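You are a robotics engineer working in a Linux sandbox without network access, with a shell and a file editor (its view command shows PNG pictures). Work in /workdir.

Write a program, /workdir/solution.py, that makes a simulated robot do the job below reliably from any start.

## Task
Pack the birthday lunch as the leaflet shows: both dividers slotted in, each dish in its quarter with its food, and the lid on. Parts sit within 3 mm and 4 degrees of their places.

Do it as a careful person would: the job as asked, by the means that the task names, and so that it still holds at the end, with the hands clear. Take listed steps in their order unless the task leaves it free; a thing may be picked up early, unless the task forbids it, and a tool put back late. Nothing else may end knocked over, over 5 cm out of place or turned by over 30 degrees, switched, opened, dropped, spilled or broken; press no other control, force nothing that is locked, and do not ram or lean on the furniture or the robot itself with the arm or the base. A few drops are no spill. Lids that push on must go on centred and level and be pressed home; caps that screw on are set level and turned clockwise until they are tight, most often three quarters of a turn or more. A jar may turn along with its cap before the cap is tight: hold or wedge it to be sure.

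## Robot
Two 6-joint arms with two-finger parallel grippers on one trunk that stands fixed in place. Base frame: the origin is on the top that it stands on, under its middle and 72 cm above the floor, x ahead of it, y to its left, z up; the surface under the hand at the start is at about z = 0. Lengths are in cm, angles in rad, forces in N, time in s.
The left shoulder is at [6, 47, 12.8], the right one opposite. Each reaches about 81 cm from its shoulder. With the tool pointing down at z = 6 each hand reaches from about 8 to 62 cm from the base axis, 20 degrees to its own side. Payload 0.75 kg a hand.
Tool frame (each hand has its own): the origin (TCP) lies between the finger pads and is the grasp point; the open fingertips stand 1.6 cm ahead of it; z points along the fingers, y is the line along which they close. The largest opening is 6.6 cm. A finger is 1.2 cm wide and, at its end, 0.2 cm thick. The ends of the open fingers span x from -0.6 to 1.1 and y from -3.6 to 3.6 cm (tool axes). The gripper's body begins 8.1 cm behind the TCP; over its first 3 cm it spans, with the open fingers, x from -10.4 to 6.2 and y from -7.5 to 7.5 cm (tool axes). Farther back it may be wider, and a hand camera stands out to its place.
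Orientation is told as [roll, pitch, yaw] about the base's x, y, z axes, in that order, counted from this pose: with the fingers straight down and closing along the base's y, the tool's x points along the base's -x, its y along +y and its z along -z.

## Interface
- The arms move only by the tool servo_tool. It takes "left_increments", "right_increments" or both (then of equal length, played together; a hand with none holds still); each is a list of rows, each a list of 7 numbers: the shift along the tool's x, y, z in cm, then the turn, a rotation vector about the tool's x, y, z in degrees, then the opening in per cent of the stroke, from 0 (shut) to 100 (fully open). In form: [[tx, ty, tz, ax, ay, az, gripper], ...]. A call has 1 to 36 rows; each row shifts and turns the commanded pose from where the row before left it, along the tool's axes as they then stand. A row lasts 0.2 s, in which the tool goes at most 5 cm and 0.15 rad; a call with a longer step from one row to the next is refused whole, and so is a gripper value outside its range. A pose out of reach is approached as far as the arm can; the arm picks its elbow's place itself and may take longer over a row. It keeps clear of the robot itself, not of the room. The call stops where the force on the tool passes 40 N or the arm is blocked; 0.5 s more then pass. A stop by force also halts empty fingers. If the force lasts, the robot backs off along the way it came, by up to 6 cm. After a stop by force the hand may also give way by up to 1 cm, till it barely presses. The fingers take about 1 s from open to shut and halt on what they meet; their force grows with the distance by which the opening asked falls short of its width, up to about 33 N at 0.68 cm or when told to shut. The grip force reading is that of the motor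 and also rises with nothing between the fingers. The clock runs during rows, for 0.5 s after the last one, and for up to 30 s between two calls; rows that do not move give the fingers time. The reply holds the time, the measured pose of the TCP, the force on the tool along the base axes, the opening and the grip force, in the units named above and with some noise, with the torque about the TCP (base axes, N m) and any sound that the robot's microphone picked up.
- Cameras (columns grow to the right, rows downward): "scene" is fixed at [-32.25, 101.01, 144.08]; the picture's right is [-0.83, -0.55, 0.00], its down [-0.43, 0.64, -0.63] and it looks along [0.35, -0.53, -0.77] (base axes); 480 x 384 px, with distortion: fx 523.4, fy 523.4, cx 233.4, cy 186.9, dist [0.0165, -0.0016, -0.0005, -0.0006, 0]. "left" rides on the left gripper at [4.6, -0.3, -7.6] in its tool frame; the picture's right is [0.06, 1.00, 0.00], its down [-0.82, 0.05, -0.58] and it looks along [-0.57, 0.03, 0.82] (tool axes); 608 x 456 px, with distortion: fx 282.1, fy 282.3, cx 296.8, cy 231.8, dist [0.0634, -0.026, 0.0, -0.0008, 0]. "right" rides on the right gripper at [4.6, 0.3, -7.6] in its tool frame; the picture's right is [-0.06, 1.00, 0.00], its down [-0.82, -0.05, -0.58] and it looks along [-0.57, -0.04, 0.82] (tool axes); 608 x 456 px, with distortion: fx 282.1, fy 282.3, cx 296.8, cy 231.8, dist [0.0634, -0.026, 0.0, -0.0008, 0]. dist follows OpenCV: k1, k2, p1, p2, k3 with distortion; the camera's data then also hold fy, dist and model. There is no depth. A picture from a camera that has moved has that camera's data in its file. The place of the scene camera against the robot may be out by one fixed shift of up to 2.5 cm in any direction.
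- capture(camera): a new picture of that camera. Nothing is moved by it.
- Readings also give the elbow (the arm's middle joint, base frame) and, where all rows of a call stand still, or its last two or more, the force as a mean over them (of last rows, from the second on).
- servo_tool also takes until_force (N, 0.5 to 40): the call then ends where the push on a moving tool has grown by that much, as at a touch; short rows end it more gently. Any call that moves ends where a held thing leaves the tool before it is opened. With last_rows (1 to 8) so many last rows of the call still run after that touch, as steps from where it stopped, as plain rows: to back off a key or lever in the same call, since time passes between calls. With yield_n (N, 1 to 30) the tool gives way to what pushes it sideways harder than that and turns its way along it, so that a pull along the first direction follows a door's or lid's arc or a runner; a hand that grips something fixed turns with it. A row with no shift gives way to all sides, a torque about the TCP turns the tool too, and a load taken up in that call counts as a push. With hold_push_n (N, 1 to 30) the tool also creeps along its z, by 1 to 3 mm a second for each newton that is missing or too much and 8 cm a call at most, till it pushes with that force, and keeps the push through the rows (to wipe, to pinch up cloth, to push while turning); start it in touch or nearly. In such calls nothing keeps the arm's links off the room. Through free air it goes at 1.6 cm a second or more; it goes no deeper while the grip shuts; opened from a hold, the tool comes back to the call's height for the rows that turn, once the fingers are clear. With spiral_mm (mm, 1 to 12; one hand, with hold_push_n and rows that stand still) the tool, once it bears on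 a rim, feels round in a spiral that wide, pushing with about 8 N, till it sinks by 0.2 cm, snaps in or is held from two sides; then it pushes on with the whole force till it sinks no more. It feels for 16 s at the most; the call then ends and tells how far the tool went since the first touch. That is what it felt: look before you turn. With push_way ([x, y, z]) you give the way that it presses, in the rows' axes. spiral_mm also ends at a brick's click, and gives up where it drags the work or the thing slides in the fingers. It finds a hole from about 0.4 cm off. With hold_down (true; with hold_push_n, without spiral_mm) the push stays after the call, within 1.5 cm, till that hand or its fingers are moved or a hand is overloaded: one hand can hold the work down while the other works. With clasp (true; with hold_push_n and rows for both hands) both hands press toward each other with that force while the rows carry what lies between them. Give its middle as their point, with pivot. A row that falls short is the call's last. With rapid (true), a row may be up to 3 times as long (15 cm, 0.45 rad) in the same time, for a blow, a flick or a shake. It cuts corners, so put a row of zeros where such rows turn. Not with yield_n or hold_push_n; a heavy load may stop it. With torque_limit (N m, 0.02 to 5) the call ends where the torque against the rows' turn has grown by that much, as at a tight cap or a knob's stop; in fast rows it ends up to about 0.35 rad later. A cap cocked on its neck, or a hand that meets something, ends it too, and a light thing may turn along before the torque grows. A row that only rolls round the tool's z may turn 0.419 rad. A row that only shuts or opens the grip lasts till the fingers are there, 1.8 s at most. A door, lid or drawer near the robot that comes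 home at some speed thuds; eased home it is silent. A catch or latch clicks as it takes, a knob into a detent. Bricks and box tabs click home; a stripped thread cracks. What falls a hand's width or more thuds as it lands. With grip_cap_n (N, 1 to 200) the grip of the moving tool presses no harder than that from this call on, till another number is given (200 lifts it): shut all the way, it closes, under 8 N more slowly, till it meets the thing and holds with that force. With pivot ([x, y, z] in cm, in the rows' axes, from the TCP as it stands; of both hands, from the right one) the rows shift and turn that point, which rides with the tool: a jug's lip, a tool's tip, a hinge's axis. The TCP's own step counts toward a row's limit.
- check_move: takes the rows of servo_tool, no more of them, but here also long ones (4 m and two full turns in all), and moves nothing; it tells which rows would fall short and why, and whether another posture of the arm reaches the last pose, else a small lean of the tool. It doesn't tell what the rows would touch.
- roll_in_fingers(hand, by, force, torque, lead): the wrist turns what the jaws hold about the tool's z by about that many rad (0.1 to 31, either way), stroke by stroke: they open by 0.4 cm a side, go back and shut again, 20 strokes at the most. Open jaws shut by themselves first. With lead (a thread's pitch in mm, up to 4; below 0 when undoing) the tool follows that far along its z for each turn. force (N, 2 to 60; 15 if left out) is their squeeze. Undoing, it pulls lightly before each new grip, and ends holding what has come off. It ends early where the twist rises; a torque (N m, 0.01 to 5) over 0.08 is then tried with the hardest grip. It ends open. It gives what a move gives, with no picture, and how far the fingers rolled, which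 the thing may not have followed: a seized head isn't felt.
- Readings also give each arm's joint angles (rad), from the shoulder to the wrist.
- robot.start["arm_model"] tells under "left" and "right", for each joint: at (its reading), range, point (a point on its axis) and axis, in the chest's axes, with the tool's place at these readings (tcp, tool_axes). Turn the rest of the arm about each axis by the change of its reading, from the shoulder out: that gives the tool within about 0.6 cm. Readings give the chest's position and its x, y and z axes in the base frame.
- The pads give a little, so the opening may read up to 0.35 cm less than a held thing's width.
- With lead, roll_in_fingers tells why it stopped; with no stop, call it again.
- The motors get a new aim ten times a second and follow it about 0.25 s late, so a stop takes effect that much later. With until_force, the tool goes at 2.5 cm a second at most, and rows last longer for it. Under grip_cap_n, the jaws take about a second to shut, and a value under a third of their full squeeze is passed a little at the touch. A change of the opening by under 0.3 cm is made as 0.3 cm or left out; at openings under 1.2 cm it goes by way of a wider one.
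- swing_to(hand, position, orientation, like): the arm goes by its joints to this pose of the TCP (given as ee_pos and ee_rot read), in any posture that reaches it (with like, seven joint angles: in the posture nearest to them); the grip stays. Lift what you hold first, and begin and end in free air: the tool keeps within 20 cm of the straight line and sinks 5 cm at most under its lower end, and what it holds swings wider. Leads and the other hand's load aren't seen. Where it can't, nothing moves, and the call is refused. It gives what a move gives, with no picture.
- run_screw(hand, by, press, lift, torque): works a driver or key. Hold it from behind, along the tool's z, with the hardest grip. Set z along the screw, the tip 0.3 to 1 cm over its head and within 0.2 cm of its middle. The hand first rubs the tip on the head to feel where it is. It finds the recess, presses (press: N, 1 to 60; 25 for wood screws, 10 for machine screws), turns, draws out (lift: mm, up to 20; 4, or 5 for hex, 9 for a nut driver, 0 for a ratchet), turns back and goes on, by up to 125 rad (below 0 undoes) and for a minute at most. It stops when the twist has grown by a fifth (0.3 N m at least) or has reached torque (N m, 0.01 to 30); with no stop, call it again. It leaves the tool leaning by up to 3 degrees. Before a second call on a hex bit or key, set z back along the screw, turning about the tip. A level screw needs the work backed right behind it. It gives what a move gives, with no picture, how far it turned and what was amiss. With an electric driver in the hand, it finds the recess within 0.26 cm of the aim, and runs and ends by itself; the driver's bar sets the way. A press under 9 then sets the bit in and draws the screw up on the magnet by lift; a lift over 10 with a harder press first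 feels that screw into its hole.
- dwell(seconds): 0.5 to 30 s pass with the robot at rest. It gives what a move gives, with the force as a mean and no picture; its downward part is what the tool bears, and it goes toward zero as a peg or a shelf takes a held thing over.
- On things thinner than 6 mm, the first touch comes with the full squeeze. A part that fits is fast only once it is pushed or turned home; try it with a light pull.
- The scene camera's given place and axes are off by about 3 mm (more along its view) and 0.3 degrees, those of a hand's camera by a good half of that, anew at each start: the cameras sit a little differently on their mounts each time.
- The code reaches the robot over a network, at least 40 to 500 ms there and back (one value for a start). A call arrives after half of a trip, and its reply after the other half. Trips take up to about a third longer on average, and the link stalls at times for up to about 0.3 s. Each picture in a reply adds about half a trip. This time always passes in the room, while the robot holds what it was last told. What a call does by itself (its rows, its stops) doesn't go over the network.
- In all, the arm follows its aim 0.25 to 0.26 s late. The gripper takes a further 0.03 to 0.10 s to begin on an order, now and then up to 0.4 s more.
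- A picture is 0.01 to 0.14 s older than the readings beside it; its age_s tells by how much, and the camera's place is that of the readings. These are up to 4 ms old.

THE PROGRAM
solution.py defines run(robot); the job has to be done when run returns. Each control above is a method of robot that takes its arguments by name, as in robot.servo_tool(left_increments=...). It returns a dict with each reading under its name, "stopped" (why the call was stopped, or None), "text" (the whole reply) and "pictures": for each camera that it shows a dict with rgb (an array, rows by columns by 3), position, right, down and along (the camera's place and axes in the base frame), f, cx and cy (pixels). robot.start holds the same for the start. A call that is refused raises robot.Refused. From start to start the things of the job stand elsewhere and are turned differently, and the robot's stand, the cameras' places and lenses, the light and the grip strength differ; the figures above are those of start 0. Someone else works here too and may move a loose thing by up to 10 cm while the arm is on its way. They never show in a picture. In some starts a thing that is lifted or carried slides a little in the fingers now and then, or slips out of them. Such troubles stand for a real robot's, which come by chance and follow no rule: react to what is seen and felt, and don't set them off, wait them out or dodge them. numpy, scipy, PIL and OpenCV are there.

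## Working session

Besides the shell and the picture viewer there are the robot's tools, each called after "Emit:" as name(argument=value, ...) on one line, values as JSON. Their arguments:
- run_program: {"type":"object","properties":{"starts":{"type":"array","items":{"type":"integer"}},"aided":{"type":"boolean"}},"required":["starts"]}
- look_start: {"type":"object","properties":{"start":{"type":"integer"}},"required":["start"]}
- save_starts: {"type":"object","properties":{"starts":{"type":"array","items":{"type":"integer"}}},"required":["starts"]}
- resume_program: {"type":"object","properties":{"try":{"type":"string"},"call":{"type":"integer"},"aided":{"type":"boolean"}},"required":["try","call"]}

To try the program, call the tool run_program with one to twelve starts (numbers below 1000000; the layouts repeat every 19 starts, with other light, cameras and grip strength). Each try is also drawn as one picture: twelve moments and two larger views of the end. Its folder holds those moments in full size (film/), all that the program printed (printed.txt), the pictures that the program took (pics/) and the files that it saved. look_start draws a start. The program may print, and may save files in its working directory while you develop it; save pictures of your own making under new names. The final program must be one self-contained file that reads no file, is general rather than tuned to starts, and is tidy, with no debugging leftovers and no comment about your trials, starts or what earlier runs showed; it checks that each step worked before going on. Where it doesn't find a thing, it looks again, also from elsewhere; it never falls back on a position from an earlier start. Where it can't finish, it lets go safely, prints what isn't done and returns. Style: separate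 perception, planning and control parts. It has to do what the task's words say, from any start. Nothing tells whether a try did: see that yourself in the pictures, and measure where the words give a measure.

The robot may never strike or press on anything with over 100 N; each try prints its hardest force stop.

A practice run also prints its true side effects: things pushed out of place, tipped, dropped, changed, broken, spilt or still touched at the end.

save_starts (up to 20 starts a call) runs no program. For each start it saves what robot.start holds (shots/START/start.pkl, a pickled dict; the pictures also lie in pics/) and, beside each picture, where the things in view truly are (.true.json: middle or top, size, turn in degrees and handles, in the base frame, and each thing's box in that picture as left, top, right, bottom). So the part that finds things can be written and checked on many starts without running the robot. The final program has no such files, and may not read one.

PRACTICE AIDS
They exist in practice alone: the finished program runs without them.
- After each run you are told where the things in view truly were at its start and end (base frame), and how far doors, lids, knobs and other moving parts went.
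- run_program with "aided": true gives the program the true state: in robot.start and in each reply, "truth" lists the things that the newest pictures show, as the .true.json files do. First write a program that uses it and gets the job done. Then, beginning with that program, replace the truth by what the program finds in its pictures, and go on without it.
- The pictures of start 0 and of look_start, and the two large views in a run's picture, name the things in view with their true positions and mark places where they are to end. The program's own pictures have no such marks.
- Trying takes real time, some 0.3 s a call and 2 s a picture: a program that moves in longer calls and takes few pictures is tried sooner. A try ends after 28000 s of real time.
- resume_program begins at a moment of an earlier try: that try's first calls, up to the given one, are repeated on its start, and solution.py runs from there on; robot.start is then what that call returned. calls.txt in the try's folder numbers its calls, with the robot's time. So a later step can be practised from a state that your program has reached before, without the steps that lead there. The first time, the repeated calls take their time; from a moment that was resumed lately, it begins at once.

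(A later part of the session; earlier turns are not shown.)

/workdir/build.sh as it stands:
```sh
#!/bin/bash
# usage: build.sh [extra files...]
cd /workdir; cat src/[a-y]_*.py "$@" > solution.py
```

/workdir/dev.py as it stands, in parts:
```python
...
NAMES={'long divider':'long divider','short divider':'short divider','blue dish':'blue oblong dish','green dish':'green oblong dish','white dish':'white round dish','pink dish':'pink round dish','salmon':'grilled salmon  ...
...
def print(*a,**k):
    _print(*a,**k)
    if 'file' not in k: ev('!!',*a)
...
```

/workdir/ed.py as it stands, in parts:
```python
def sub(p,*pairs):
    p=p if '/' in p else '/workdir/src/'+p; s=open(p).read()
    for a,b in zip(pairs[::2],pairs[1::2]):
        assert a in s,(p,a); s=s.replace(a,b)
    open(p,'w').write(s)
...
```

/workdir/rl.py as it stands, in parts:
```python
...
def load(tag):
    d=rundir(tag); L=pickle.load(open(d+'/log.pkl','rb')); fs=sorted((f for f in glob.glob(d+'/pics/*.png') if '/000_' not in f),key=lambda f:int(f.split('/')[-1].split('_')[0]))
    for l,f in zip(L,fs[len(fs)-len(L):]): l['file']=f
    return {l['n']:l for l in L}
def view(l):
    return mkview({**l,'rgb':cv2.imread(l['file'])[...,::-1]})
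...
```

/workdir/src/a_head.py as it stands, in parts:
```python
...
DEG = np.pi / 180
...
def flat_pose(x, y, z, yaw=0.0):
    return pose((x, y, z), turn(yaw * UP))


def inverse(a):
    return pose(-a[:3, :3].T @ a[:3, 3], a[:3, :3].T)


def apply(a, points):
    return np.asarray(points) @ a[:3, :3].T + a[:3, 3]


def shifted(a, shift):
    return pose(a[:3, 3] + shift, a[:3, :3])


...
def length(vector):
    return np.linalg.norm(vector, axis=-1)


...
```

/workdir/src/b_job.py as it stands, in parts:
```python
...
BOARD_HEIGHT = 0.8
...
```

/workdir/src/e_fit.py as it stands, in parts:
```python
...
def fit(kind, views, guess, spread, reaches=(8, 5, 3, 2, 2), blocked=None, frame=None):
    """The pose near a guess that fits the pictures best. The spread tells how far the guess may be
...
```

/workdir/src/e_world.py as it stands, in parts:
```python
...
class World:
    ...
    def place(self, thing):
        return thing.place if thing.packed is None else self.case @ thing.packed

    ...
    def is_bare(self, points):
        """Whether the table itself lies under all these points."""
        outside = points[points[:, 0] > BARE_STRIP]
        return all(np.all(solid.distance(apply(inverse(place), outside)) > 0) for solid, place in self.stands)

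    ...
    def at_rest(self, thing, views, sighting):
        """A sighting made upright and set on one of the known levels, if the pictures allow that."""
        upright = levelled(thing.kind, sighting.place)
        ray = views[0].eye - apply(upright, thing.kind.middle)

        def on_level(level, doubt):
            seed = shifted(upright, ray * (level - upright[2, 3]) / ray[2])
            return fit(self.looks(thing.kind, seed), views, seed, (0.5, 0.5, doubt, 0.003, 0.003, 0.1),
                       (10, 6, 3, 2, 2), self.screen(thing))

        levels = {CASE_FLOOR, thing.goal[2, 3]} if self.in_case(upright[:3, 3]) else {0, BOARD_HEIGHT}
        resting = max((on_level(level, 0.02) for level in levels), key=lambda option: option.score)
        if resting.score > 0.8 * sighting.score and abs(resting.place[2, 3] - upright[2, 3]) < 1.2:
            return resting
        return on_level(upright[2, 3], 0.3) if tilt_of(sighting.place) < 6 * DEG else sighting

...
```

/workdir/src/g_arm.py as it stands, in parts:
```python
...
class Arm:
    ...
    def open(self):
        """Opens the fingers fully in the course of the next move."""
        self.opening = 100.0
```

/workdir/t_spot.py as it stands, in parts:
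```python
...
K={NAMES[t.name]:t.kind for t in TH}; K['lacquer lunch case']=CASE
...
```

```bash
cd /workdir && cat rl.py | head -60; cat sm.py; cat devlib.py | head -60
```

```text
from t_spot import *
def rundir(tag): return sorted(glob.glob(f'/workdir/runs/*{tag}'))[-1]
def load(tag):
    d=rundir(tag); L=pickle.load(open(d+'/log.pkl','rb')); fs=sorted((f for f in glob.glob(d+'/pics/*.png') if '/000_' not in f),key=lambda f:int(f.split('/')[-1].split('_')[0]))
    for l,f in zip(L,fs[len(fs)-len(L):]): l['file']=f
    return {l['n']:l for l in L}
def view(l):
    return mkview({**l,'rgb':cv2.imread(l['file'])[...,::-1]})
def ps(T): return 'None' if T is None else f"({T[0,3]:.2f} {T[1,3]:.2f} {T[2,3]:.2f} y{yaw_of(T)/DEG:.1f} t{tilt_of(T)/DEG:.1f})"
def show(ims,sc=.75,out='tmp/m.png'):
    ims=[cv2.resize(np.ascontiguousarray(i[::-1,::-1]).astype(np.uint8),None,fx=sc,fy=sc,interpolation=cv2.INTER_AREA if sc<1 else cv2.INTER_CUBIC) for i in ims]
    sheet(ims,out,max(1,int(1500//ims[0].shape[1])))
def dots(im,px,col,r=1):
    for p in px: cv2.circle(im,(int(p[0]*8),int(p[1]*8)),int(8*r),col,-1,16,3)
if __name__=='__main__':
    L=load(sys.argv[1]); show([view(L[n]).rgb for n in eval(sys.argv[2])],float(sys.argv[3]) if len(sys.argv)>3 else .75)
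# compact summary of runs: sm.py <run prefix> [full]
import sys,glob,re
for d in sorted(glob.glob(f'/workdir/runs/{sys.argv[1]}*')):
    ev=open(d+'/events.txt').read().split('\n'); out=[]; last=None; seq=''
    for l in ev:
        m=re.match(r'(\d+) (locate|seated) (.*?) [lr] ',l)
        if m and m[3]!=last: last=m[3]; seq+=f" |{m[1]} {last.split()[0][:5]} "
        m=re.match(r'\d+ +took (\w) (\w+)',l)
        if m: seq+=m[1].upper() if m[2]=='goal' else m[1]
        m=re.match(r'\d+ +home (\w+) \[(.*?)\]',l)
        if m: v=[float(x) for x in m[2].split()]; seq+=f"{'' if m[1]=='True' else 'x'}({100*v[0]:.0f}{','+format(v[2],'.1f') if v[2]>1.5 else ''})"
        if 'SLID' in l: seq+='~'
        if '!!' in l or 'Error' in l: out.append(l[:150]); seq+='!'
    print(d.split('/')[-1],seq); print('   '+'\n   '.join(out[:12])) if out else None
import numpy as np, pickle, json
from scipy.spatial.transform import Rotation as Rot
R0 = np.diag([-1.,1.,-1.])
def rpy2R(r): return Rot.from_euler('xyz', r).as_matrix() @ R0
class Dev:
    def __init__(s,robot):
        s.robot=robot; s.log=[]; s.last=robot.start
        s.cmd={h:[np.array(robot.start[h+'_ee_pos'],float), rpy2R(robot.start[h+'_ee_rot'])] for h in ('left','right')}
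        s.g={'left':100,'right':100}
        s.truth={t['name']:t for t in robot.start.get('truth',[])}
    def move(s,h,p,rpy,g=None,step=3.0,verbose=False,still=0,**kw):
        if g is None: g=s.g[h]
        s.g[h]=g
        p0,Ra=s.cmd[h]; R1=rpy2R(np.radians(rpy)) if np.ndim(rpy)==1 else rpy; p=np.array(p,float)
        rv=Rot.from_matrix(Ra.T@R1).as_rotvec()
        n=int(max(np.linalg.norm(p-p0)/step,np.linalg.norm(rv)/0.12))+1
        rows=[];R=Ra
        for i in range(n):
            rows.append(list(R.T@(p-p0)/n)+list(np.degrees(rv)/n)+[g]); R=R@Rot.from_rotvec(rv/n).as_matrix()
        rows+= [[0]*6+[g]]*still
        for k in range(0,len(rows),36):
            r=s.robot.servo_tool(**{h+'_increments':rows[k:k+36]},**kw)
        s.cmd[h]=[p,R1]; s.last=r
        s.log.append(('move',h,p,R1,r))
        if verbose or r['stopped']: print('cmd',p.round(2),'->',r[h+'_ee_pos'],np.degrees(r[h+'_ee_rot']).round(2),r[h+'_ft_force'],r['stopped'],r['time'])
        return r
    def cap(s,h,tag=''):
        r=s.robot.capture(camera=h); s.log.append(('cap',h,tag,s.last,r)); return r
    def save(s): pickle.dump((s.robot.start,s.log),open('log.pkl','wb'))
```

```bash
cd /workdir && cat t_spot.py | head -50; ./py rl.py 023_start11 "[604,606,608,614]" 1.0
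```

```text
from crops import *
import glob,time
TH=leaflet_steps()
NAMES={'long divider':'long divider','short divider':'short divider','blue dish':'blue oblong dish','green dish':'green oblong dish','white dish':'white round dish','pink dish':'pink round dish','salmon':'grilled salmon piece','omelette':'omelette slice','pumpkin':'simmered pumpkin piece','rice':'moulded rice','lid':'lacquer lid'}
K={NAMES[t.name]:t.kind for t in TH}; K['lacquer lunch case']=CASE
if __name__=='__main__':
  from collections import defaultdict
  good=defaultdict(list); bad=defaultdict(list); t0=time.time(); nv=0
  for d in sorted(glob.glob('runs/009_*')):
    if d.endswith('22'): continue
    tr,L=pickle.load(open(d+'/log.pkl','rb'))
    for i,l in enumerate(L):
        if l['tag']!='survey': continue
        v=mkview(l); nv+=1
        for n,k in K.items():
            lev=0.8 if 'divider' in n else 0 if 'lac' in n else .6
            ts=[t for t in l['truth'] if t['name']==n] or [t for t in tr.values() if t['name']==n]
            for s,T in spot(k,v,lev,3):
                if s<.2: continue
                f=fit(k,[v],T,(1,1,.4,.03,.03,.3),(6,4,3,2,2))
                e=min(length(T[:2,3]-t['centre'][:2]) for t in ts); e2=min(length(f.place[:2,3]-t['centre'][:2]) for t in ts)
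                (good if min(e,e2)<1.5 else bad)[n].append((s,f.score,f.seen,e2,int(d[-2:]),i,*f.place[:2,3]))
  print('per view',(time.time()-t0)/nv)
  for n in K:
    g=np.array(good[n]); b=np.array(bad[n]).reshape(-1,8)
    print(n,len(g),'spot',np.percentile(g[:,0],[0,25,50]),'fit',np.percentile(g[:,1],[0,25,50]),'err',np.percentile(g[:,3],[50,90,100]),'| bad',len(b)); 
    for r in b[np.argsort(-b[:,0]*b[:,1])[:2]]: print('     ',r)
```

```bash
cd /workdir && cat crops.py | head -40; ls -la tmp/m.png
```

```text
import sys,pickle
for f in 'a_head b_job c_view d_calib e_fit e_world f_kin f_plan'.split(): exec(open(f'/workdir/src/{f}.py').read())
np.set_printoptions(precision=2,suppress=True,linewidth=200)
def mkview(l): return View(dict(rgb=l['rgb'],f=l['f'][0],fy=l['f'][1],cx=l['c'][0],cy=l['c'][1],dist=l['dist']),l.get('hand'),l.get('q'),l['tool'],l['mount'],l['width'])
def tpose(t): return flat_pose(t['centre'][0],t['centre'][1],t['foot_top_z'][0],t['yaw']*DEG)
def crop(v,p,r=3.0,size=300,img=None):
    c=v.project(np.array(p,float)); R=r*282/length(v.eye-p)*1.05; s=size/2/R
    M=np.array([[-s,0,size/2+s*c[0]],[0,-s,size/2+s*c[1]]])
    return cv2.warpAffine((v.rgb if img is None else img).astype(np.uint8),M,(size,size),flags=cv2.INTER_CUBIC),M
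def sheet(ims,out,cols):
    h=max(i.shape[0] for i in ims); w=max(i.shape[1] for i in ims)
    W=np.zeros((h*((len(ims)+cols-1)//cols),w*min(cols,len(ims)),3),np.uint8)
    for i,im in enumerate(ims): W[(i//cols)*h:(i//cols)*h+im.shape[0],(i%cols)*w:(i%cols)*w+im.shape[1]]=im
    cv2.imwrite(out,W[...,::-1])
if __name__=='__main__':
    tr,L=pickle.load(open(sys.argv[1],'rb')); ims=[]
    for i in eval(sys.argv[2]):
        l=L[i]; t=tr[l['tag']]; im,_=crop(mkview(l),t['centre'],max(t['size'])*.72); cv2.putText(im,str(i),(3,14),0,.5,(255,255,0)); ims.append(im)
    sheet(ims,'tmp/m.png',5)
-rw-r--r-- 1 agent agent 1713142 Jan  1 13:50 tmp/m.png
```

View /workdir/tmp/m.png

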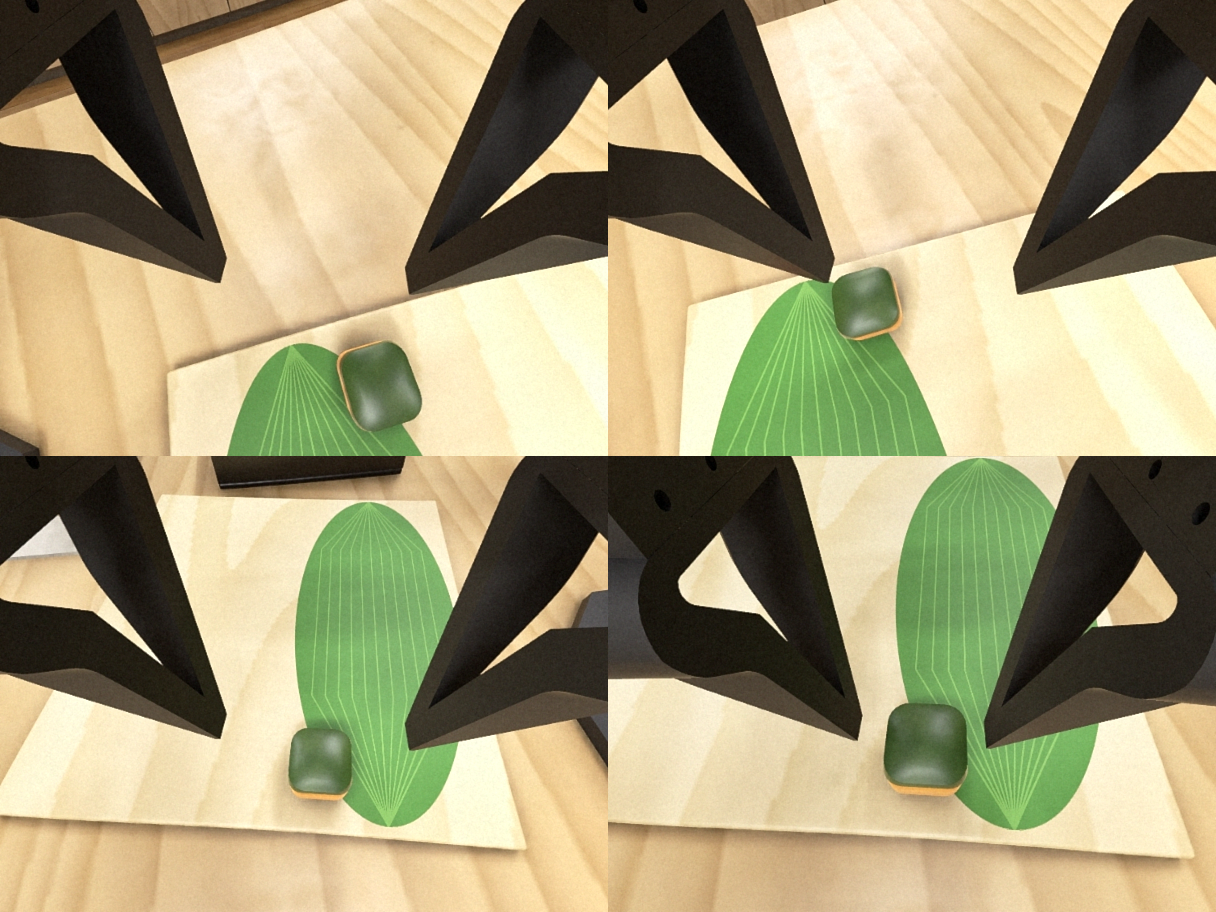

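```bash
cd /workdir && cat > tmp/t.py <<'EOF'
from rl import *
import re
# level decisions on all examined loose, upright things
rows=[]
for tag in sorted(glob.glob('runs/02[123]_*')):
    tag=tag.split('/')[-1]
    try: L=load(tag)
    except Exception as e: print(tag,e); continue
    ns=sorted(L)
    for line in open(f'runs/{tag}/events.txt'):
        m=re.match(r'(\d+) locate (.*?) ([lr]) ([\d.]+)/([\d.]+) \((\S+) (\S+) (\S+) y(\S+) t(\S+)\) true\((\S+) (\S+) (\S+) y(\S+) t(\S+)\)',line)
        if not m: continue
        n=int(m[1]); name=m[2]; x,y,z,yw,t=map(float,m.groups()[5:10]); tx,ty,tz,tyw,tt=map(float,m.groups()[10:15])
        if tt>3 or n not in L: continue
        i=ns.index(n); a,b=L[ns[i-1]],L[n]
        if ns[i]-ns[i-1]!=2 or np.abs(apply(inverse(b['case']),(x,y,0))[:2]).max()<12: continue
        if length(a['tool'][:3,3]-b['tool'][:3,3])>12: continue
        kind=K[NAMES[name]]; views=[view(a),view(b)]
        up=flat_pose(x,y,z,yw*DEG); ray=views[0].eye-apply(up,kind.middle)
        sc=[]
        for lev in (0,.8):
            seed=shifted(up,ray*(lev-z)/ray[2]); sc.append(fit(kind,views,seed,(.5,.5,.02,.003,.003,.1),(10,6,3,2,2)).score)
        seed=shifted(up,ray*(.4-z)/ray[2]); fr=fit(kind,views,seed,(.5,.5,.5,.003,.003,.1),(10,6,3,2,2))
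        rows.append((name,tz,sc[0],sc[1],fr.place[2,3],tag,n,z))
for name in NAMES:
    r=[q for q in rows if q[0]==name]
    if not r: continue
    d=np.array([(q[3]-q[2])*(1 if q[1]>.4 else -1) for q in r]); e=np.array([q[4]-q[1] for q in r])
    print(name,len(r),'margin',np.percentile(d,[0,10,50]),'free z err',np.percentile(e,[0,10,50,90,100]),'levels',sorted(set(q[1] for q in r)))
    for q in r:
        if abs(q[7]-q[1])>.3: print('    ',q)
EOF
./py tmp/t.py
```

```text
long divider 25 margin [0.01 0.05 0.12] free z err [-0.08 -0.02  0.03  0.18  0.41] levels [0.0, 0.8]
short divider 16 margin [0.07 0.09 0.16] free z err [-0.09 -0.04  0.05  0.13  0.23] levels [0.0, 0.8]
blue dish 13 margin [0.18 0.23 0.28] free z err [-0.18 -0.09  0.13  0.25  0.27] levels [0.0, 0.8]
green dish 23 margin [-0.15  0.01  0.19] free z err [-0.57 -0.37 -0.08  0.22  0.35] levels [0.0, 0.8]
     ('green dish', 0.8, np.float64(0.6211654997267013), np.float64(0.47550013573327476), np.float64(0.22614721282797456), '021_start3', 219, 0.2)
     ('green dish', 0.8, np.float64(0.5702371356260637), np.float64(0.5388094410364136), np.float64(0.32393875764911817), '023_start12', 238, 0.01)
white dish 25 margin [0.15 0.3  0.38] free z err [-0.06 -0.05  0.06  0.15  0.23] levels [0.0, 0.8]
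pink dish 13 margin [0.07 0.26 0.31] free z err [-0.14 -0.04  0.07  0.13  0.15] levels [0.8]
salmon 11 margin [0.08 0.18 0.26] free z err [-0.35 -0.04  0.04  0.09  0.1 ] levels [0.8]
omelette 26 margin [0.06 0.08 0.19] free z err [-0.1  -0.05  0.02  0.12  0.28] levels [0.0, 0.8]
pumpkin 14 margin [-0.01  0.01  0.16] free z err [-0.11 -0.07  0.09  0.24  0.28] levels [0.0, 0.8]
     ('pumpkin', 0.8, np.float64(0.6769869168277002), np.float64(0.6714344187910468), np.float64(0.9009444277236147), '023_start11', 606, 0.03)
rice 11 margin [0.17 0.17 0.27] free z err [-0.05  0.01  0.04  0.11  0.12] levels [0.8]
lid 34 margin [0.22 0.24 0.31] free z err [-0.06 -0.01  0.08  0.23  0.26] levels [0.0]
```

```bash
cd /workdir && cat ed.py && cat > tmp/e.py <<'EOF'
from ed import *
sub('src/e_world.py','''        resting = max((on_level(level, 0.02) for level in levels), key=lambda option: option.score)
''','''        likeliest = 0 if self.is_bare(upright[None, :3, 3]) else BOARD_HEIGHT
        resting = max((on_level(level, 0.02) for level in levels),
                      key=lambda option: option.score - 0.15 * abs(option.place[2, 3] - likeliest) * (thing.packed is None))
''')
EOF
./py tmp/e.py && ./build.sh dev.py && ./py -c "import solution" && rm -f events.txt
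```

```text
def sub(p,*pairs):
    p=p if '/' in p else '/workdir/src/'+p; s=open(p).read()
    for a,b in zip(pairs[::2],pairs[1::2]):
        assert a in s,(p,a); s=s.replace(a,b)
    open(p,'w').write(s)
def cut(p,a,b,new):
    p=p if '/' in p else '/workdir/src/'+p; s=open(p).read(); i=s.index(a); j=s.index(b,i) if b else len(s); open(p,'w').write(s[:i]+new+s[j:])
```

Emit:
run_program(starts=[38,39,40,41,42,44,45,46,52,53,54,55], aided=true)

```text
start 38: the program ran to its end; ended at 1006 s after 716 calls; force stops 0; side effects: none; picture: runs/024_start38/film.png
truly, at the start (base frame, cm): lacquer lunch case middle [27.2, -3.6, 2.8], turned -88.0 degrees; long divider middle [29.5, -20.0, 2.8], turned 0.0 degrees; short divider middle [29.5, -24.4, 2.8], turned 0.0 degrees; blue oblong dish middle [44.2, 35.3, 1.8], turned -102.0 degrees; green oblong dish middle [41.6, 23.1, 1.8], turned -102.0 degrees; white round dish middle [35.4, 33.1, 2.2], turned -102.0 degrees; pink round dish middle [32.8, 20.8, 2.2], turned -102.0 degrees; grilled salmon piece middle [25.5, 39.8, 1.8], turned -102.0 degrees; omelette slice middle [22.4, 39.8, 2.0], turned 169.0 degrees; simmered pumpkin piece middle [32.0, 41.5, 2.3], turned -102.0 degrees; moulded rice middle [26.6, 31.4, 2.4], turned -156.0 degrees; lacquer lid middle [30.5, -38.5, 1.5], turned 0.0 degrees; birthday lunch leaflet middle [56.2, -1.8, 13.3], turned -92.0 degrees; divider stand middle [29.5, -22.2, 1.0], turned 0.0 degrees; cypress serving board middle [33.0, 29.5, 0.4], turned -102.0 degrees
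truly, at the end (base frame, cm): lacquer lunch case middle [26.2, -4.2, 2.8], turned -89.0 degrees; long divider middle [26.3, -4.2, 2.6], turned -89.0 degrees; short divider middle [26.2, -4.2, 2.6], turned 1.0 degrees; blue oblong dish middle [31.0, 1.8, 1.6], turned 91.0 degrees; green oblong dish middle [21.7, -10.1, 1.6], turned 90.0 degrees; white round dish middle [31.0, -9.8, 2.0], turned 178.0 degrees; pink round dish middle [21.4, 1.5, 2.0], turned 170.0 degrees; grilled salmon piece middle [30.8, 2.0, 2.0], turned -88.0 degrees; omelette slice middle [21.6, -8.1, 2.2], turned -89.0 degrees; omelette slice middle [21.8, -12.0, 2.2], turned -88.0 degrees; simmered pumpkin piece middle [31.0, -10.0, 2.5], turned 91.0 degrees; moulded rice middle [21.4, 1.5, 2.6], turned -89.0 degrees; lacquer lid middle [26.2, -4.2, 6.4], turned 91.0 degrees; cypress serving board middle [33.0, 29.5, 0.4], turned -102.0 degrees; divider stand middle [29.5, -22.2, 1.0], turned 0.0 degrees
packed
calls 716 t 1006.0

start 39: the program ran to its end; ended at 1243 s after 785 calls; force stops 0; side effects: none; picture: runs/024_start39/film.png
truly, at the start (base frame, cm): lacquer lunch case middle [26.6, -18.3, 2.8], turned -95.0 degrees; long divider middle [28.4, -34.9, 2.8], turned 1.0 degrees; short divider middle [28.5, -39.3, 2.8], turned 1.0 degrees; blue oblong dish middle [44.2, 20.3, 1.8], turned -102.0 degrees; green oblong dish middle [41.6, 8.1, 1.8], turned -102.0 degrees; white round dish middle [35.4, 18.1, 2.2], turned -102.0 degrees; pink round dish middle [32.8, 5.8, 2.2], turned -102.0 degrees; grilled salmon piece middle [25.5, 24.8, 1.8], turned -102.0 degrees; omelette slice middle [23.0, 26.9, 2.0], turned 169.0 degrees; omelette slice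 middle [8.9, 4.2, 1.2], turned 155.0 degrees; simmered pumpkin piece middle [37.1, 24.2, 2.3], turned 166.0 degrees; moulded rice middle [28.5, 12.6, 2.4], turned -102.0 degrees; lacquer lid middle [30.5, -53.5, 1.5], turned 0.0 degrees; cypress serving board middle [33.0, 14.5, 0.4], turned -102.0 degrees; divider stand middle [28.5, -37.1, 1.0], turned 1.0 degrees; birthday lunch leaflet middle [56.8, -15.8, 13.3], turned -91.0 degrees
truly, at the end (base frame, cm): lacquer lunch case middle [26.7, -18.4, 2.8], turned -95.0 degrees; simmered pumpkin piece middle [31.0, -24.5, 2.5], turned 85.0 degrees; lacquer lid middle [26.7, -18.4, 6.4], turned 85.0 degrees; divider stand middle [28.5, -37.1, 1.0], turned 2.0 degrees; cypress serving board middle [33.0, 14.5, 0.4], turned -102.0 degrees; birthday lunch leaflet middle [56.8, -15.8, 13.3], turned -91.0 degrees
packed
calls 785 t 1243.0

start 40: the program ran to its end; ended at 1325 s after 890 calls; force stops 0; side effects: none; picture: runs/024_start40/film.png
truly, at the start (base frame, cm): lacquer lunch case middle [26.8, -6.1, 2.8], turned -93.0 degrees; long divider middle [29.5, -25.0, 2.8], turned 0.0 degrees; short divider middle [29.5, -29.4, 2.8], turned 0.0 degrees; blue oblong dish middle [44.2, 30.3, 1.8], turned -102.0 degrees; green oblong dish middle [41.6, 18.1, 1.8], turned -102.0 degrees; white round dish middle [35.4, 28.1, 2.2], turned -102.0 degrees; pink round dish middle [32.8, 15.8, 2.2], turned -102.0 degrees; grilled salmon piece middle [24.8, 41.4, 1.7], turned -40.0 degrees; omelette slice middle [23.6, 26.0, 2.0], turned -102.0 degrees; omelette slice middle [16.5, 15.8, 1.7], turned -42.0 degrees; simmered pumpkin piece middle [36.5, 35.7, 2.3], turned 51.0 degrees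; moulded rice middle [28.5, 22.6, 2.4], turned -102.0 degrees; lacquer lid middle [30.5, -43.5, 1.5], turned 0.0 degrees; cypress serving board middle [33.0, 24.5, 0.4], turned -102.0 degrees; divider stand middle [29.5, -27.2, 1.0], turned 0.0 degrees; birthday lunch leaflet middle [55.5, -5.0, 13.3], turned -90.0 degrees
truly, at the end (base frame, cm): lacquer lunch case middle [27.0, -6.4, 2.8], turned -93.0 degrees; simmered pumpkin piece middle [31.5, -12.4, 2.5], turned 176.0 degrees; lacquer lid middle [27.0, -6.4, 6.4], turned 87.0 degrees; divider stand middle [29.5, -27.0, 1.0], turned 0.0 degrees; cypress serving board middle [33.0, 24.5, 0.4], turned -102.0 degrees
long divider: the long divider did not go all the way down
short divider: the short divider lies elsewhere than it was seen
lid: the lid has slid in the fingers
packed
calls 890 t 1325.2

start 41: the program ran to its end; ended at 1370 s after 860 calls; force stops 0; side effects: none; picture: runs/024_start41/film.png
truly, at the start (base frame, cm): lacquer lunch case middle [26.9, -1.0, 2.8], turned -94.0 degrees; long divider middle [29.5, -20.0, 2.8], turned 0.0 degrees; short divider middle [29.5, -24.4, 2.8], turned 0.0 degrees; blue oblong dish middle [45.0, 35.6, 1.8], turned -104.0 degrees; green oblong dish middle [42.0, 23.5, 1.8], turned -104.0 degrees; white round dish middle [36.2, 33.6, 2.2], turned -104.0 degrees; pink round dish middle [33.2, 21.5, 2.2], turned -104.0 degrees; grilled salmon piece middle [30.4, 41.5, 1.8], turned 93.0 degrees; omelette slice middle [24.3, 31.9, 2.0], turned -104.0 degrees; omelette slice middle [16.1, 20.0, 1.7], turned -120.0 degrees; simmered pumpkin piece middle [38.3, 46.8, 1.5], turned -11.0 degrees; moulded rice middle [29.1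, 28.3, 2.4], turned -104.0 degrees; lacquer lid middle [30.5, -38.5, 1.5], turned 0.0 degrees; cypress serving board middle [33.7, 30.1, 0.4], turned -104.0 degrees; divider stand middle [29.5, -22.2, 1.0], turned 0.0 degrees; birthday lunch leaflet middle [57.1, -0.4, 13.3], turned -91.0 degrees
truly, at the end (base frame, cm): lacquer lunch case middle [26.7, -1.2, 2.8], turned -95.0 degrees; long divider middle [26.7, -1.2, 2.6], turned -95.0 degrees; short divider middle [26.7, -1.1, 2.6], turned -5.0 degrees; blue oblong dish middle [32.0, 4.2, 1.6], turned -95.0 degrees; green oblong dish middle [21.7, -6.6, 1.6], turned 85.0 degrees; white round dish middle [30.9, -7.2, 2.0], turned 110.0 degrees; pink round dish middle [22.5, 5.0, 2.0], turned 165.0 degrees; grilled salmon piece middle [32.0, 4.3, 2.0], turned -92.0 degrees; omelette slice middle [21.8, -4.5, 2.2], turned -95.0 degrees; omelette slice middle [21.5, -8.5, 2.2], turned -95.0 degrees; simmered pumpkin piece middle [30.9, -7.3, 2.5], turned -95.0 degrees; moulded rice middle [22.4, 4.9, 2.6], turned -22.0 degrees; lacquer lid middle [26.7, -1.2, 6.4], turned 85.0 degrees; cypress serving board middle [33.7, 30.1, 0.4], turned -104.0 degrees; divider stand middle [29.5, -22.3, 1.0], turned 0.0 degrees
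packed
calls 860 t 1370.2

start 42: the program ran to its end; ended at 992 s after 674 calls; force stops 0; side effects: none; picture: runs/024_start42/film.png
truly, at the start (base frame, cm): lacquer lunch case middle [27.2, -6.3, 2.8], turned -93.0 degrees; long divider middle [29.5, -25.0, 2.8], turned 0.0 degrees; short divider middle [29.5, -29.4, 2.8], turned 0.0 degrees; blue oblong dish middle [44.2, 30.3, 1.8], turned -102.0 degrees; green oblong dish middle [41.6, 18.1, 1.8], turned -102.0 degrees; white round dish middle [35.4, 28.1, 2.2], turned -102.0 degrees; pink round dish middle [32.8, 15.8, 2.2], turned -102.0 degrees; grilled salmon piece middle [27.5, 33.7, 1.8], turned 69.0 degrees; omelette slice middle [22.4, 38.9, 2.0], turned 93.0 degrees; omelette slice middle [18.3, 17.3, 2.0], turned 71.0 degrees; simmered pumpkin piece middle [32.7, 40.8, 1.9], turned -59.0 degrees; moulded rice middle [28.5, 22.6, 2.4], turned -102.0 degrees; lacquer lid middle [30.5, -43.5, 1.5], turned 0.0 degrees; cypress serving board middle [33.0, 24.5, 0.4], turned -102.0 degrees; birthday lunch leaflet middle [55.5, -5.0, 13.3], turned -90.0 degrees; divider stand middle [29.5, -27.2, 1.0], turned 0.0 degrees
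truly, at the end (base frame, cm): lacquer lunch case middle [27.5, -6.7, 2.8], turned -93.0 degrees; long divider middle [27.6, -6.7, 2.6], turned -93.0 degrees; short divider middle [27.6, -6.7, 2.6], turned -3.0 degrees; blue oblong dish middle [33.1, -2.0, 1.6], turned -93.0 degrees; green oblong dish middle [22.4, -12.2, 1.6], turned 88.0 degrees; white round dish middle [31.9, -12.7, 2.0], turned -111.0 degrees; pink round dish middle [23.2, -0.8, 2.0], turned 162.0 degrees; grilled salmon piece middle [27.5, 33.7, 1.8], turned 69.0 degrees; omelette slice middle [22.4, 38.9, 2.0], turned 93.0 degrees; omelette slice middle [18.3, 17.3, 2.0], turned 71.0 degrees; moulded rice middle [28.5, 22.6, 2.4], turned -102.0 degrees; lacquer lid middle [30.5, -43.5, 1.5], turned 0.0 degrees; birthday lunch leaflet middle [55.5, -5.0, 13.3], turned -90.0 degrees; divider stand middle [29.5, -27.2, 1.0], turned 0.0 degrees; cypress serving board middle [33.0, 24.5, 0.4], turned -102.0 degrees
white dish: the white dish is no longer where it was
white dish: the white dish lies elsewhere than it was seen
blue dish: the fingers closed on 0.0 cm instead of the blue dish
blue dish: the fingers closed on 0.0 cm instead of the blue dish
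blue dish: the fingers closed on 0.0 cm instead of the blue dish
blue dish: the fingers closed on 0.0 cm instead of the blue dish
blue dish: the fingers closed on 0.0 cm instead of the blue dish
blue dish: the fingers closed on 0.0 cm instead of the blue dish
blue dish: the left arm did not follow its path
blue dish: a pose is out of reach
blue dish: a pose is out of reach
blue dish: a pose is out of reach
blue dish: a pose is out of reach
blue dish: a pose is out of reach
blue dish: a pose is out of reach
STOPPED the blue dish could not be put in its place
calls 674 t 992.3

start 44: the program ran to its end; ended at 1384 s after 959 calls; force stops 0; side effects: none; picture: runs/024_start44/film.png
truly, at the start (base frame, cm): lacquer lunch case middle [26.7, -16.5, 2.8], turned -95.0 degrees; long divider middle [29.3, -35.5, 2.8], turned 0.0 degrees; short divider middle [29.3, -39.9, 2.8], turned 0.0 degrees; blue oblong dish middle [44.2, 20.3, 1.8], turned -102.0 degrees; green oblong dish middle [41.6, 8.1, 1.8], turned -102.0 degrees; white round dish middle [35.4, 18.1, 2.2], turned -102.0 degrees; pink round dish middle [32.8, 5.8, 2.2], turned -102.0 degrees; grilled salmon piece middle [25.5, 24.8, 1.8], turned -102.0 degrees; omelette slice middle [13.2, 31.8, 1.2], turned -141.0 degrees; omelette slice middle [17.3, 17.3, 1.2], turned 22.0 degrees; simmered pumpkin piece middle [32.0, 26.5, 2.3], turned -102.0 degrees; moulded rice middle [28.5, 12.6, 2.4], turned -102.0 degrees; lacquer lid middle [30.5, -53.5, 1.5], turned 0.0 degrees; cypress serving board middle [33.0, 14.5, 0.4], turned -102.0 degrees; divider stand middle [29.3, -37.7, 1.0], turned 0.0 degrees; birthday lunch leaflet middle [56.9, -16.1, 13.3], turned -92.0 degrees
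truly, at the end (base frame, cm): lacquer lunch case middle [26.8, -16.4, 2.8], turned -95.0 degrees; simmered pumpkin piece middle [31.0, -22.6, 2.5], turned -4.0 degrees; lacquer lid middle [26.9, -16.5, 6.4], turned 85.0 degrees; divider stand middle [29.3, -37.9, 1.0], turned 0.0 degrees; cypress serving board middle [33.0, 14.5, 0.4], turned -102.0 degrees; birthday lunch leaflet middle [56.9, -16.1, 13.3], turned -92.0 degrees
long divider: the long divider met nothing to bear on
packed
calls 959 t 1384.1

start 45: the program ran to its end; ended at 1669 s after 918 calls; force stops 0; side effects: none; picture: runs/024_start45/film.png
truly, at the start (base frame, cm): lacquer lunch case middle [26.9, -8.5, 2.8], turned -89.0 degrees; long divider middle [29.5, -25.0, 2.8], turned 0.0 degrees; short divider middle [29.5, -29.4, 2.8], turned 0.0 degrees; blue oblong dish middle [44.2, 30.3, 1.8], turned -102.0 degrees; green oblong dish middle [41.6, 18.1, 1.8], turned -102.0 degrees; white round dish middle [35.4, 28.1, 2.2], turned -102.0 degrees; pink round dish middle [32.8, 15.8, 2.2], turned -102.0 degrees; grilled salmon piece middle [26.6, 33.5, 1.8], turned -53.0 degrees; omelette slice middle [17.0, 34.6, 1.2], turned 78.0 degrees; omelette slice middle [10.8, 15.5, 1.2], turned 121.0 degrees; simmered pumpkin piece middle [35.4, 40.2, 1.9], turned -123.0 degrees; moulded rice middle [27.2, 25.3, 2.4], turned -65.0 degrees; lacquer lid middle [30.5, -43.5, 1.5], turned 0.0 degrees; birthday lunch leaflet middle [55.5, -5.0, 13.3], turned -90.0 degrees; cypress serving board middle [33.0, 24.5, 0.4], turned -102.0 degrees; divider stand middle [29.5, -27.2, 1.0], turned 0.0 degrees
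truly, at the end (base frame, cm): lacquer lunch case middle [26.8, -8.8, 2.8], turned -90.0 degrees; simmered pumpkin piece middle [31.4, -14.6, 2.5], turned 0.0 degrees; lacquer lid middle [26.7, -8.9, 6.4], turned 90.0 degrees; divider stand middle [29.5, -27.1, 1.0], turned 0.0 degrees; cypress serving board middle [33.0, 24.5, 0.4], turned -102.0 degrees
omelette: the omelette is no longer where it was
omelette: the omelette is not where it was seen
packed
calls 918 t 1668.7

start 46: the program ran to its end; ended at 996 s after 679 calls; force stops 0; side effects: none; picture: runs/024_start46/film.png
truly, at the start (base frame, cm): lacquer lunch case middle [28.0, 15.0, 2.8], turned -90.0 degrees; long divider middle [28.0, -4.9, 2.8], turned -4.0 degrees; short divider middle [27.7, -9.3, 2.8], turned -4.0 degrees; blue oblong dish middle [44.2, 50.3, 1.8], turned -102.0 degrees; green oblong dish middle [41.6, 38.1, 1.8], turned -102.0 degrees; white round dish middle [35.4, 48.1, 2.2], turned -102.0 degrees; pink round dish middle [32.8, 35.9, 2.2], turned -102.0 degrees; grilled salmon piece middle [25.5, 54.8, 1.8], turned -102.0 degrees; omelette slice middle [18.3, 58.7, 1.2], turned -108.0 degrees; omelette slice middle [15.4, 33.6, 1.6], turned -157.0 degrees; simmered pumpkin piece middle [36.0, 55.7, 2.3], turned 103.0 degrees; moulded rice middle [25.1, 46.9, 2.4], turned -41.0 degrees; lacquer lid middle [30.5, -23.5, 1.5], turned 0.0 degrees; cypress serving board middle [33.0, 44.5, 0.4], turned -102.0 degrees; birthday lunch leaflet middle [56.9, 15.3, 13.3], turned -90.0 degrees
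truly, at the end (base frame, cm): lacquer lunch case middle [28.2, 15.0, 2.8], turned -90.0 degrees; long divider middle [28.3, 15.0, 2.6], turned -90.0 degrees; short divider middle [28.2, 14.9, 2.6], turned 0.0 degrees; blue oblong dish middle [32.9, 21.0, 1.6], turned 91.0 degrees; green oblong dish middle [23.5, 9.3, 1.6], turned 90.0 degrees; white round dish middle [33.0, 9.1, 2.0], turned 171.0 degrees; pink round dish middle [23.5, 20.7, 2.0], turned 170.0 degrees; grilled salmon piece middle [33.0, 20.9, 2.0], turned -88.0 degrees; omelette slice middle [23.4, 11.2, 2.2], turned -89.0 degrees; omelette slice middle [23.5, 7.3, 2.2], turned -90.0 degrees; simmered pumpkin piece middle [33.0, 9.2, 2.5], turned 90.0 degrees; moulded rice middle [23.5, 20.7, 2.6], turned 54.0 degrees; lacquer lid middle [28.2, 14.9, 6.4], turned 90.0 degrees; cypress serving board middle [33.0, 44.5, 0.4], turned -102.0 degrees; divider stand middle [27.8, -6.8, 1.0], turned -4.0 degrees; birthday lunch leaflet middle [56.9, 15.3, 13.3], turned -90.0 degrees
lid: the lid did not go all the way down
packed
calls 679 t 995.8

start 52: the program ran to its end; ended at 1234 s after 751 calls; force stops 0; side effects: none; picture: runs/024_start52/film.png
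truly, at the start (base frame, cm): lacquer lunch case middle [28.0, -5.0, 2.8], turned -90.0 degrees; long divider middle [29.3, -26.2, 2.8], turned -1.0 degrees; short divider middle [29.2, -30.6, 2.8], turned -1.0 degrees; blue oblong dish middle [44.2, 30.3, 1.8], turned -102.0 degrees; green oblong dish middle [41.6, 18.1, 1.8], turned -102.0 degrees; white round dish middle [35.0, 30.0, 2.2], turned -4.0 degrees; pink round dish middle [32.8, 15.8, 2.2], turned -102.0 degrees; grilled salmon piece middle [28.5, 37.5, 1.8], turned -116.0 degrees; omelette slice middle [23.6, 26.0, 2.0], turned -102.0 degrees; omelette slice middle [18.1, 17.8, 2.0], turned -180.0 degrees; simmered pumpkin piece middle [21.5, 17.4, 2.3], turned 94.0 degrees; moulded rice middle [28.5, 22.6, 2.4], turned -102.0 degrees; lacquer lid middle [30.5, -43.5, 1.5], turned 0.0 degrees; divider stand middle [29.3, -28.4, 1.0], turned -1.0 degrees; birthday lunch leaflet middle [55.8, -6.3, 13.3], turned -91.0 degrees; cypress serving board middle [33.0, 24.5, 0.4], turned -102.0 degrees
truly, at the end (base frame, cm): lacquer lunch case middle [28.2, -5.1, 2.8], turned -90.0 degrees; long divider middle [28.1, -5.1, 2.6], turned -90.0 degrees; pink round dish middle [23.3, 0.7, 2.0], turned 167.0 degrees; simmered pumpkin piece middle [32.9, -10.9, 2.5], turned -91.0 degrees; moulded rice middle [23.3, 0.7, 2.6], turned -18.0 degrees; lacquer lid middle [28.1, -5.1, 6.4], turned 90.0 degrees; divider stand middle [29.3, -28.4, 1.0], turned -1.0 degrees; cypress serving board middle [33.0, 24.5, 0.4], turned -102.0 degrees
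packed
calls 751 t 1234.3

start 53: the program ran to its end; ended at 1095 s after 675 calls; force stops 0; side effects: none; picture: runs/024_start53/film.png
truly, at the start (base frame, cm): lacquer lunch case middle [26.5, -6.8, 2.8], turned -93.0 degrees; long divider middle [29.5, -25.0, 2.8], turned 0.0 degrees; short divider middle [29.5, -29.4, 2.8], turned 0.0 degrees; blue oblong dish middle [44.2, 30.3, 1.8], turned -102.0 degrees; green oblong dish middle [41.6, 18.1, 1.8], turned -102.0 degrees; white round dish middle [35.4, 28.1, 2.2], turned -102.0 degrees; pink round dish middle [32.8, 15.8, 2.2], turned -102.0 degrees; grilled salmon piece middle [27.3, 37.6, 1.8], turned 14.0 degrees; omelette slice middle [15.5, 32.1, 1.2], turned 95.0 degrees; omelette slice middle [20.3, 28.5, 2.0], turned 85.0 degrees; simmered pumpkin piece middle [34.0, 42.7, 1.5], turned -9.0 degrees; moulded rice middle [28.5, 22.6, 2.4], turned -102.0 degrees; lacquer lid middle [30.5, -43.5, 1.5], turned 0.0 degrees; cypress serving board middle [33.0, 24.5, 0.4], turned -102.0 degrees; divider stand middle [29.5, -27.2, 1.0], turned 0.0 degrees; birthday lunch leaflet middle [56.2, -10.2, 13.3], turned -93.0 degrees
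truly, at the end (base frame, cm): lacquer lunch case middle [26.8, -7.0, 2.8], turned -92.0 degrees; long divider middle [26.8, -7.0, 2.6], turned -92.0 degrees; short divider middle [26.8, -6.9, 2.6], turned -2.0 degrees; blue oblong dish middle [31.7, -1.3, 1.6], turned 87.0 degrees; green oblong dish middle [21.8, -12.6, 1.6], turned 89.0 degrees; white round dish middle [31.3, -13.0, 2.0], turned -107.0 degrees; pink round dish middle [22.2, -1.0, 2.0], turned 176.0 degrees; grilled salmon piece middle [31.8, -1.4, 2.0], turned -91.0 degrees; omelette slice middle [21.5, -14.6, 2.2], turned -94.0 degrees; omelette slice middle [21.8, -10.6, 2.2], turned -93.0 degrees; simmered pumpkin piece middle [31.2, -13.0, 2.5], turned 177.0 degrees; moulded rice middle [22.2, -1.0, 2.6], turned -20.0 degrees; lacquer lid middle [26.8, -7.0, 6.4], turned 88.0 degrees; divider stand middle [29.5, -27.4, 1.0], turned 0.0 degrees; cypress serving board middle [33.0, 24.5, 0.4], turned -102.0 degrees; birthday lunch leaflet middle [56.2, -10.2, 13.3], turned -93.0 degrees
white dish: the white dish is no longer where it was
white dish: the white dish lies elsewhere than it was seen
packed
calls 675 t 1094.7

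start 54: the program ran to its end; ended at 962 s after 624 calls; force stops 0; side effects: none; picture: runs/024_start54/film.png
truly, at the start (base frame, cm): lacquer lunch case middle [28.0, -5.0, 2.8], turned -90.0 degrees; long divider middle [29.5, -25.0, 2.8], turned 0.0 degrees; short divider middle [29.5, -29.4, 2.8], turned 0.0 degrees; blue oblong dish middle [44.2, 30.3, 1.8], turned -102.0 degrees; green oblong dish middle [41.6, 18.1, 1.8], turned -102.0 degrees; white round dish middle [35.4, 28.1, 2.2], turned -102.0 degrees; pink round dish middle [32.8, 15.8, 2.2], turned -102.0 degrees; grilled salmon piece middle [25.5, 34.8, 1.8], turned -102.0 degrees; omelette slice middle [23.6, 26.0, 2.0], turned -102.0 degrees; omelette slice middle [9.7, 21.0, 1.2], turned 135.0 degrees; simmered pumpkin piece middle [32.0, 36.5, 2.3], turned -102.0 degrees; lacquer lid middle [30.5, -43.5, 1.5], turned 0.0 degrees; cypress serving board middle [33.0, 24.5, 0.4], turned -102.0 degrees; birthday lunch leaflet middle [55.5, -5.0, 13.3], turned -90.0 degrees; divider stand middle [29.5, -27.2, 1.0], turned 0.0 degrees
truly, at the end (base frame, cm): lacquer lunch case middle [28.0, -5.4, 2.8], turned -90.0 degrees; simmered pumpkin piece middle [32.7, -11.3, 2.5], turned 0.0 degrees; lacquer lid middle [28.0, -5.5, 6.4], turned 90.0 degrees; divider stand middle [29.5, -27.3, 1.0], turned 0.0 degrees; cypress serving board middle [33.0, 24.5, 0.4], turned -102.0 degrees
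packed
calls 624 t 961.7

start 55: the program ran to its end; ended at 1092 s after 687 calls; force stops 0; side effects: none; picture: runs/024_start55/film.png
truly, at the start (base frame, cm): lacquer lunch case middle [27.3, -10.3, 2.8], turned -90.0 degrees; long divider middle [29.5, -30.0, 2.8], turned 0.0 degrees; short divider middle [29.5, -34.4, 2.8], turned 0.0 degrees; blue oblong dish middle [44.2, 25.4, 1.8], turned -103.0 degrees; green oblong dish middle [41.3, 13.3, 1.8], turned -103.0 degrees; white round dish middle [35.4, 23.4, 2.2], turned -103.0 degrees; pink round dish middle [32.5, 11.3, 2.2], turned -103.0 degrees; grilled salmon piece middle [25.7, 30.4, 1.8], turned -103.0 degrees; omelette slice middle [22.5, 32.9, 2.0], turned 23.0 degrees; omelette slice middle [13.4, 11.9, 1.2], turned 5.0 degrees; simmered pumpkin piece middle [32.2, 31.9, 2.3], turned -103.0 degrees; moulded rice middle [26.1, 23.7, 2.4], turned -29.0 degrees; lacquer lid middle [30.5, -48.5, 1.5], turned 0.0 degrees; cypress serving board middle [32.9, 19.9, 0.4], turned -103.0 degrees; divider stand middle [29.5, -32.2, 1.0], turned 0.0 degrees; birthday lunch leaflet middle [56.7, -11.4, 13.3], turned -92.0 degrees
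truly, at the end (base frame, cm): lacquer lunch case middle [27.2, -10.2, 2.8], turned -90.0 degrees; simmered pumpkin piece middle [31.8, -15.9, 2.5], turned 89.0 degrees; lacquer lid middle [27.2, -10.2, 6.4], turned 90.0 degrees; divider stand middle [29.5, -32.3, 1.0], turned 0.0 degrees; cypress serving board middle [32.9, 19.9, 0.4], turned -103.0 degrees; birthday lunch leaflet middle [56.7, -11.4, 13.3], turned -92.0 degrees
packed
calls 687 t 1091.9
```

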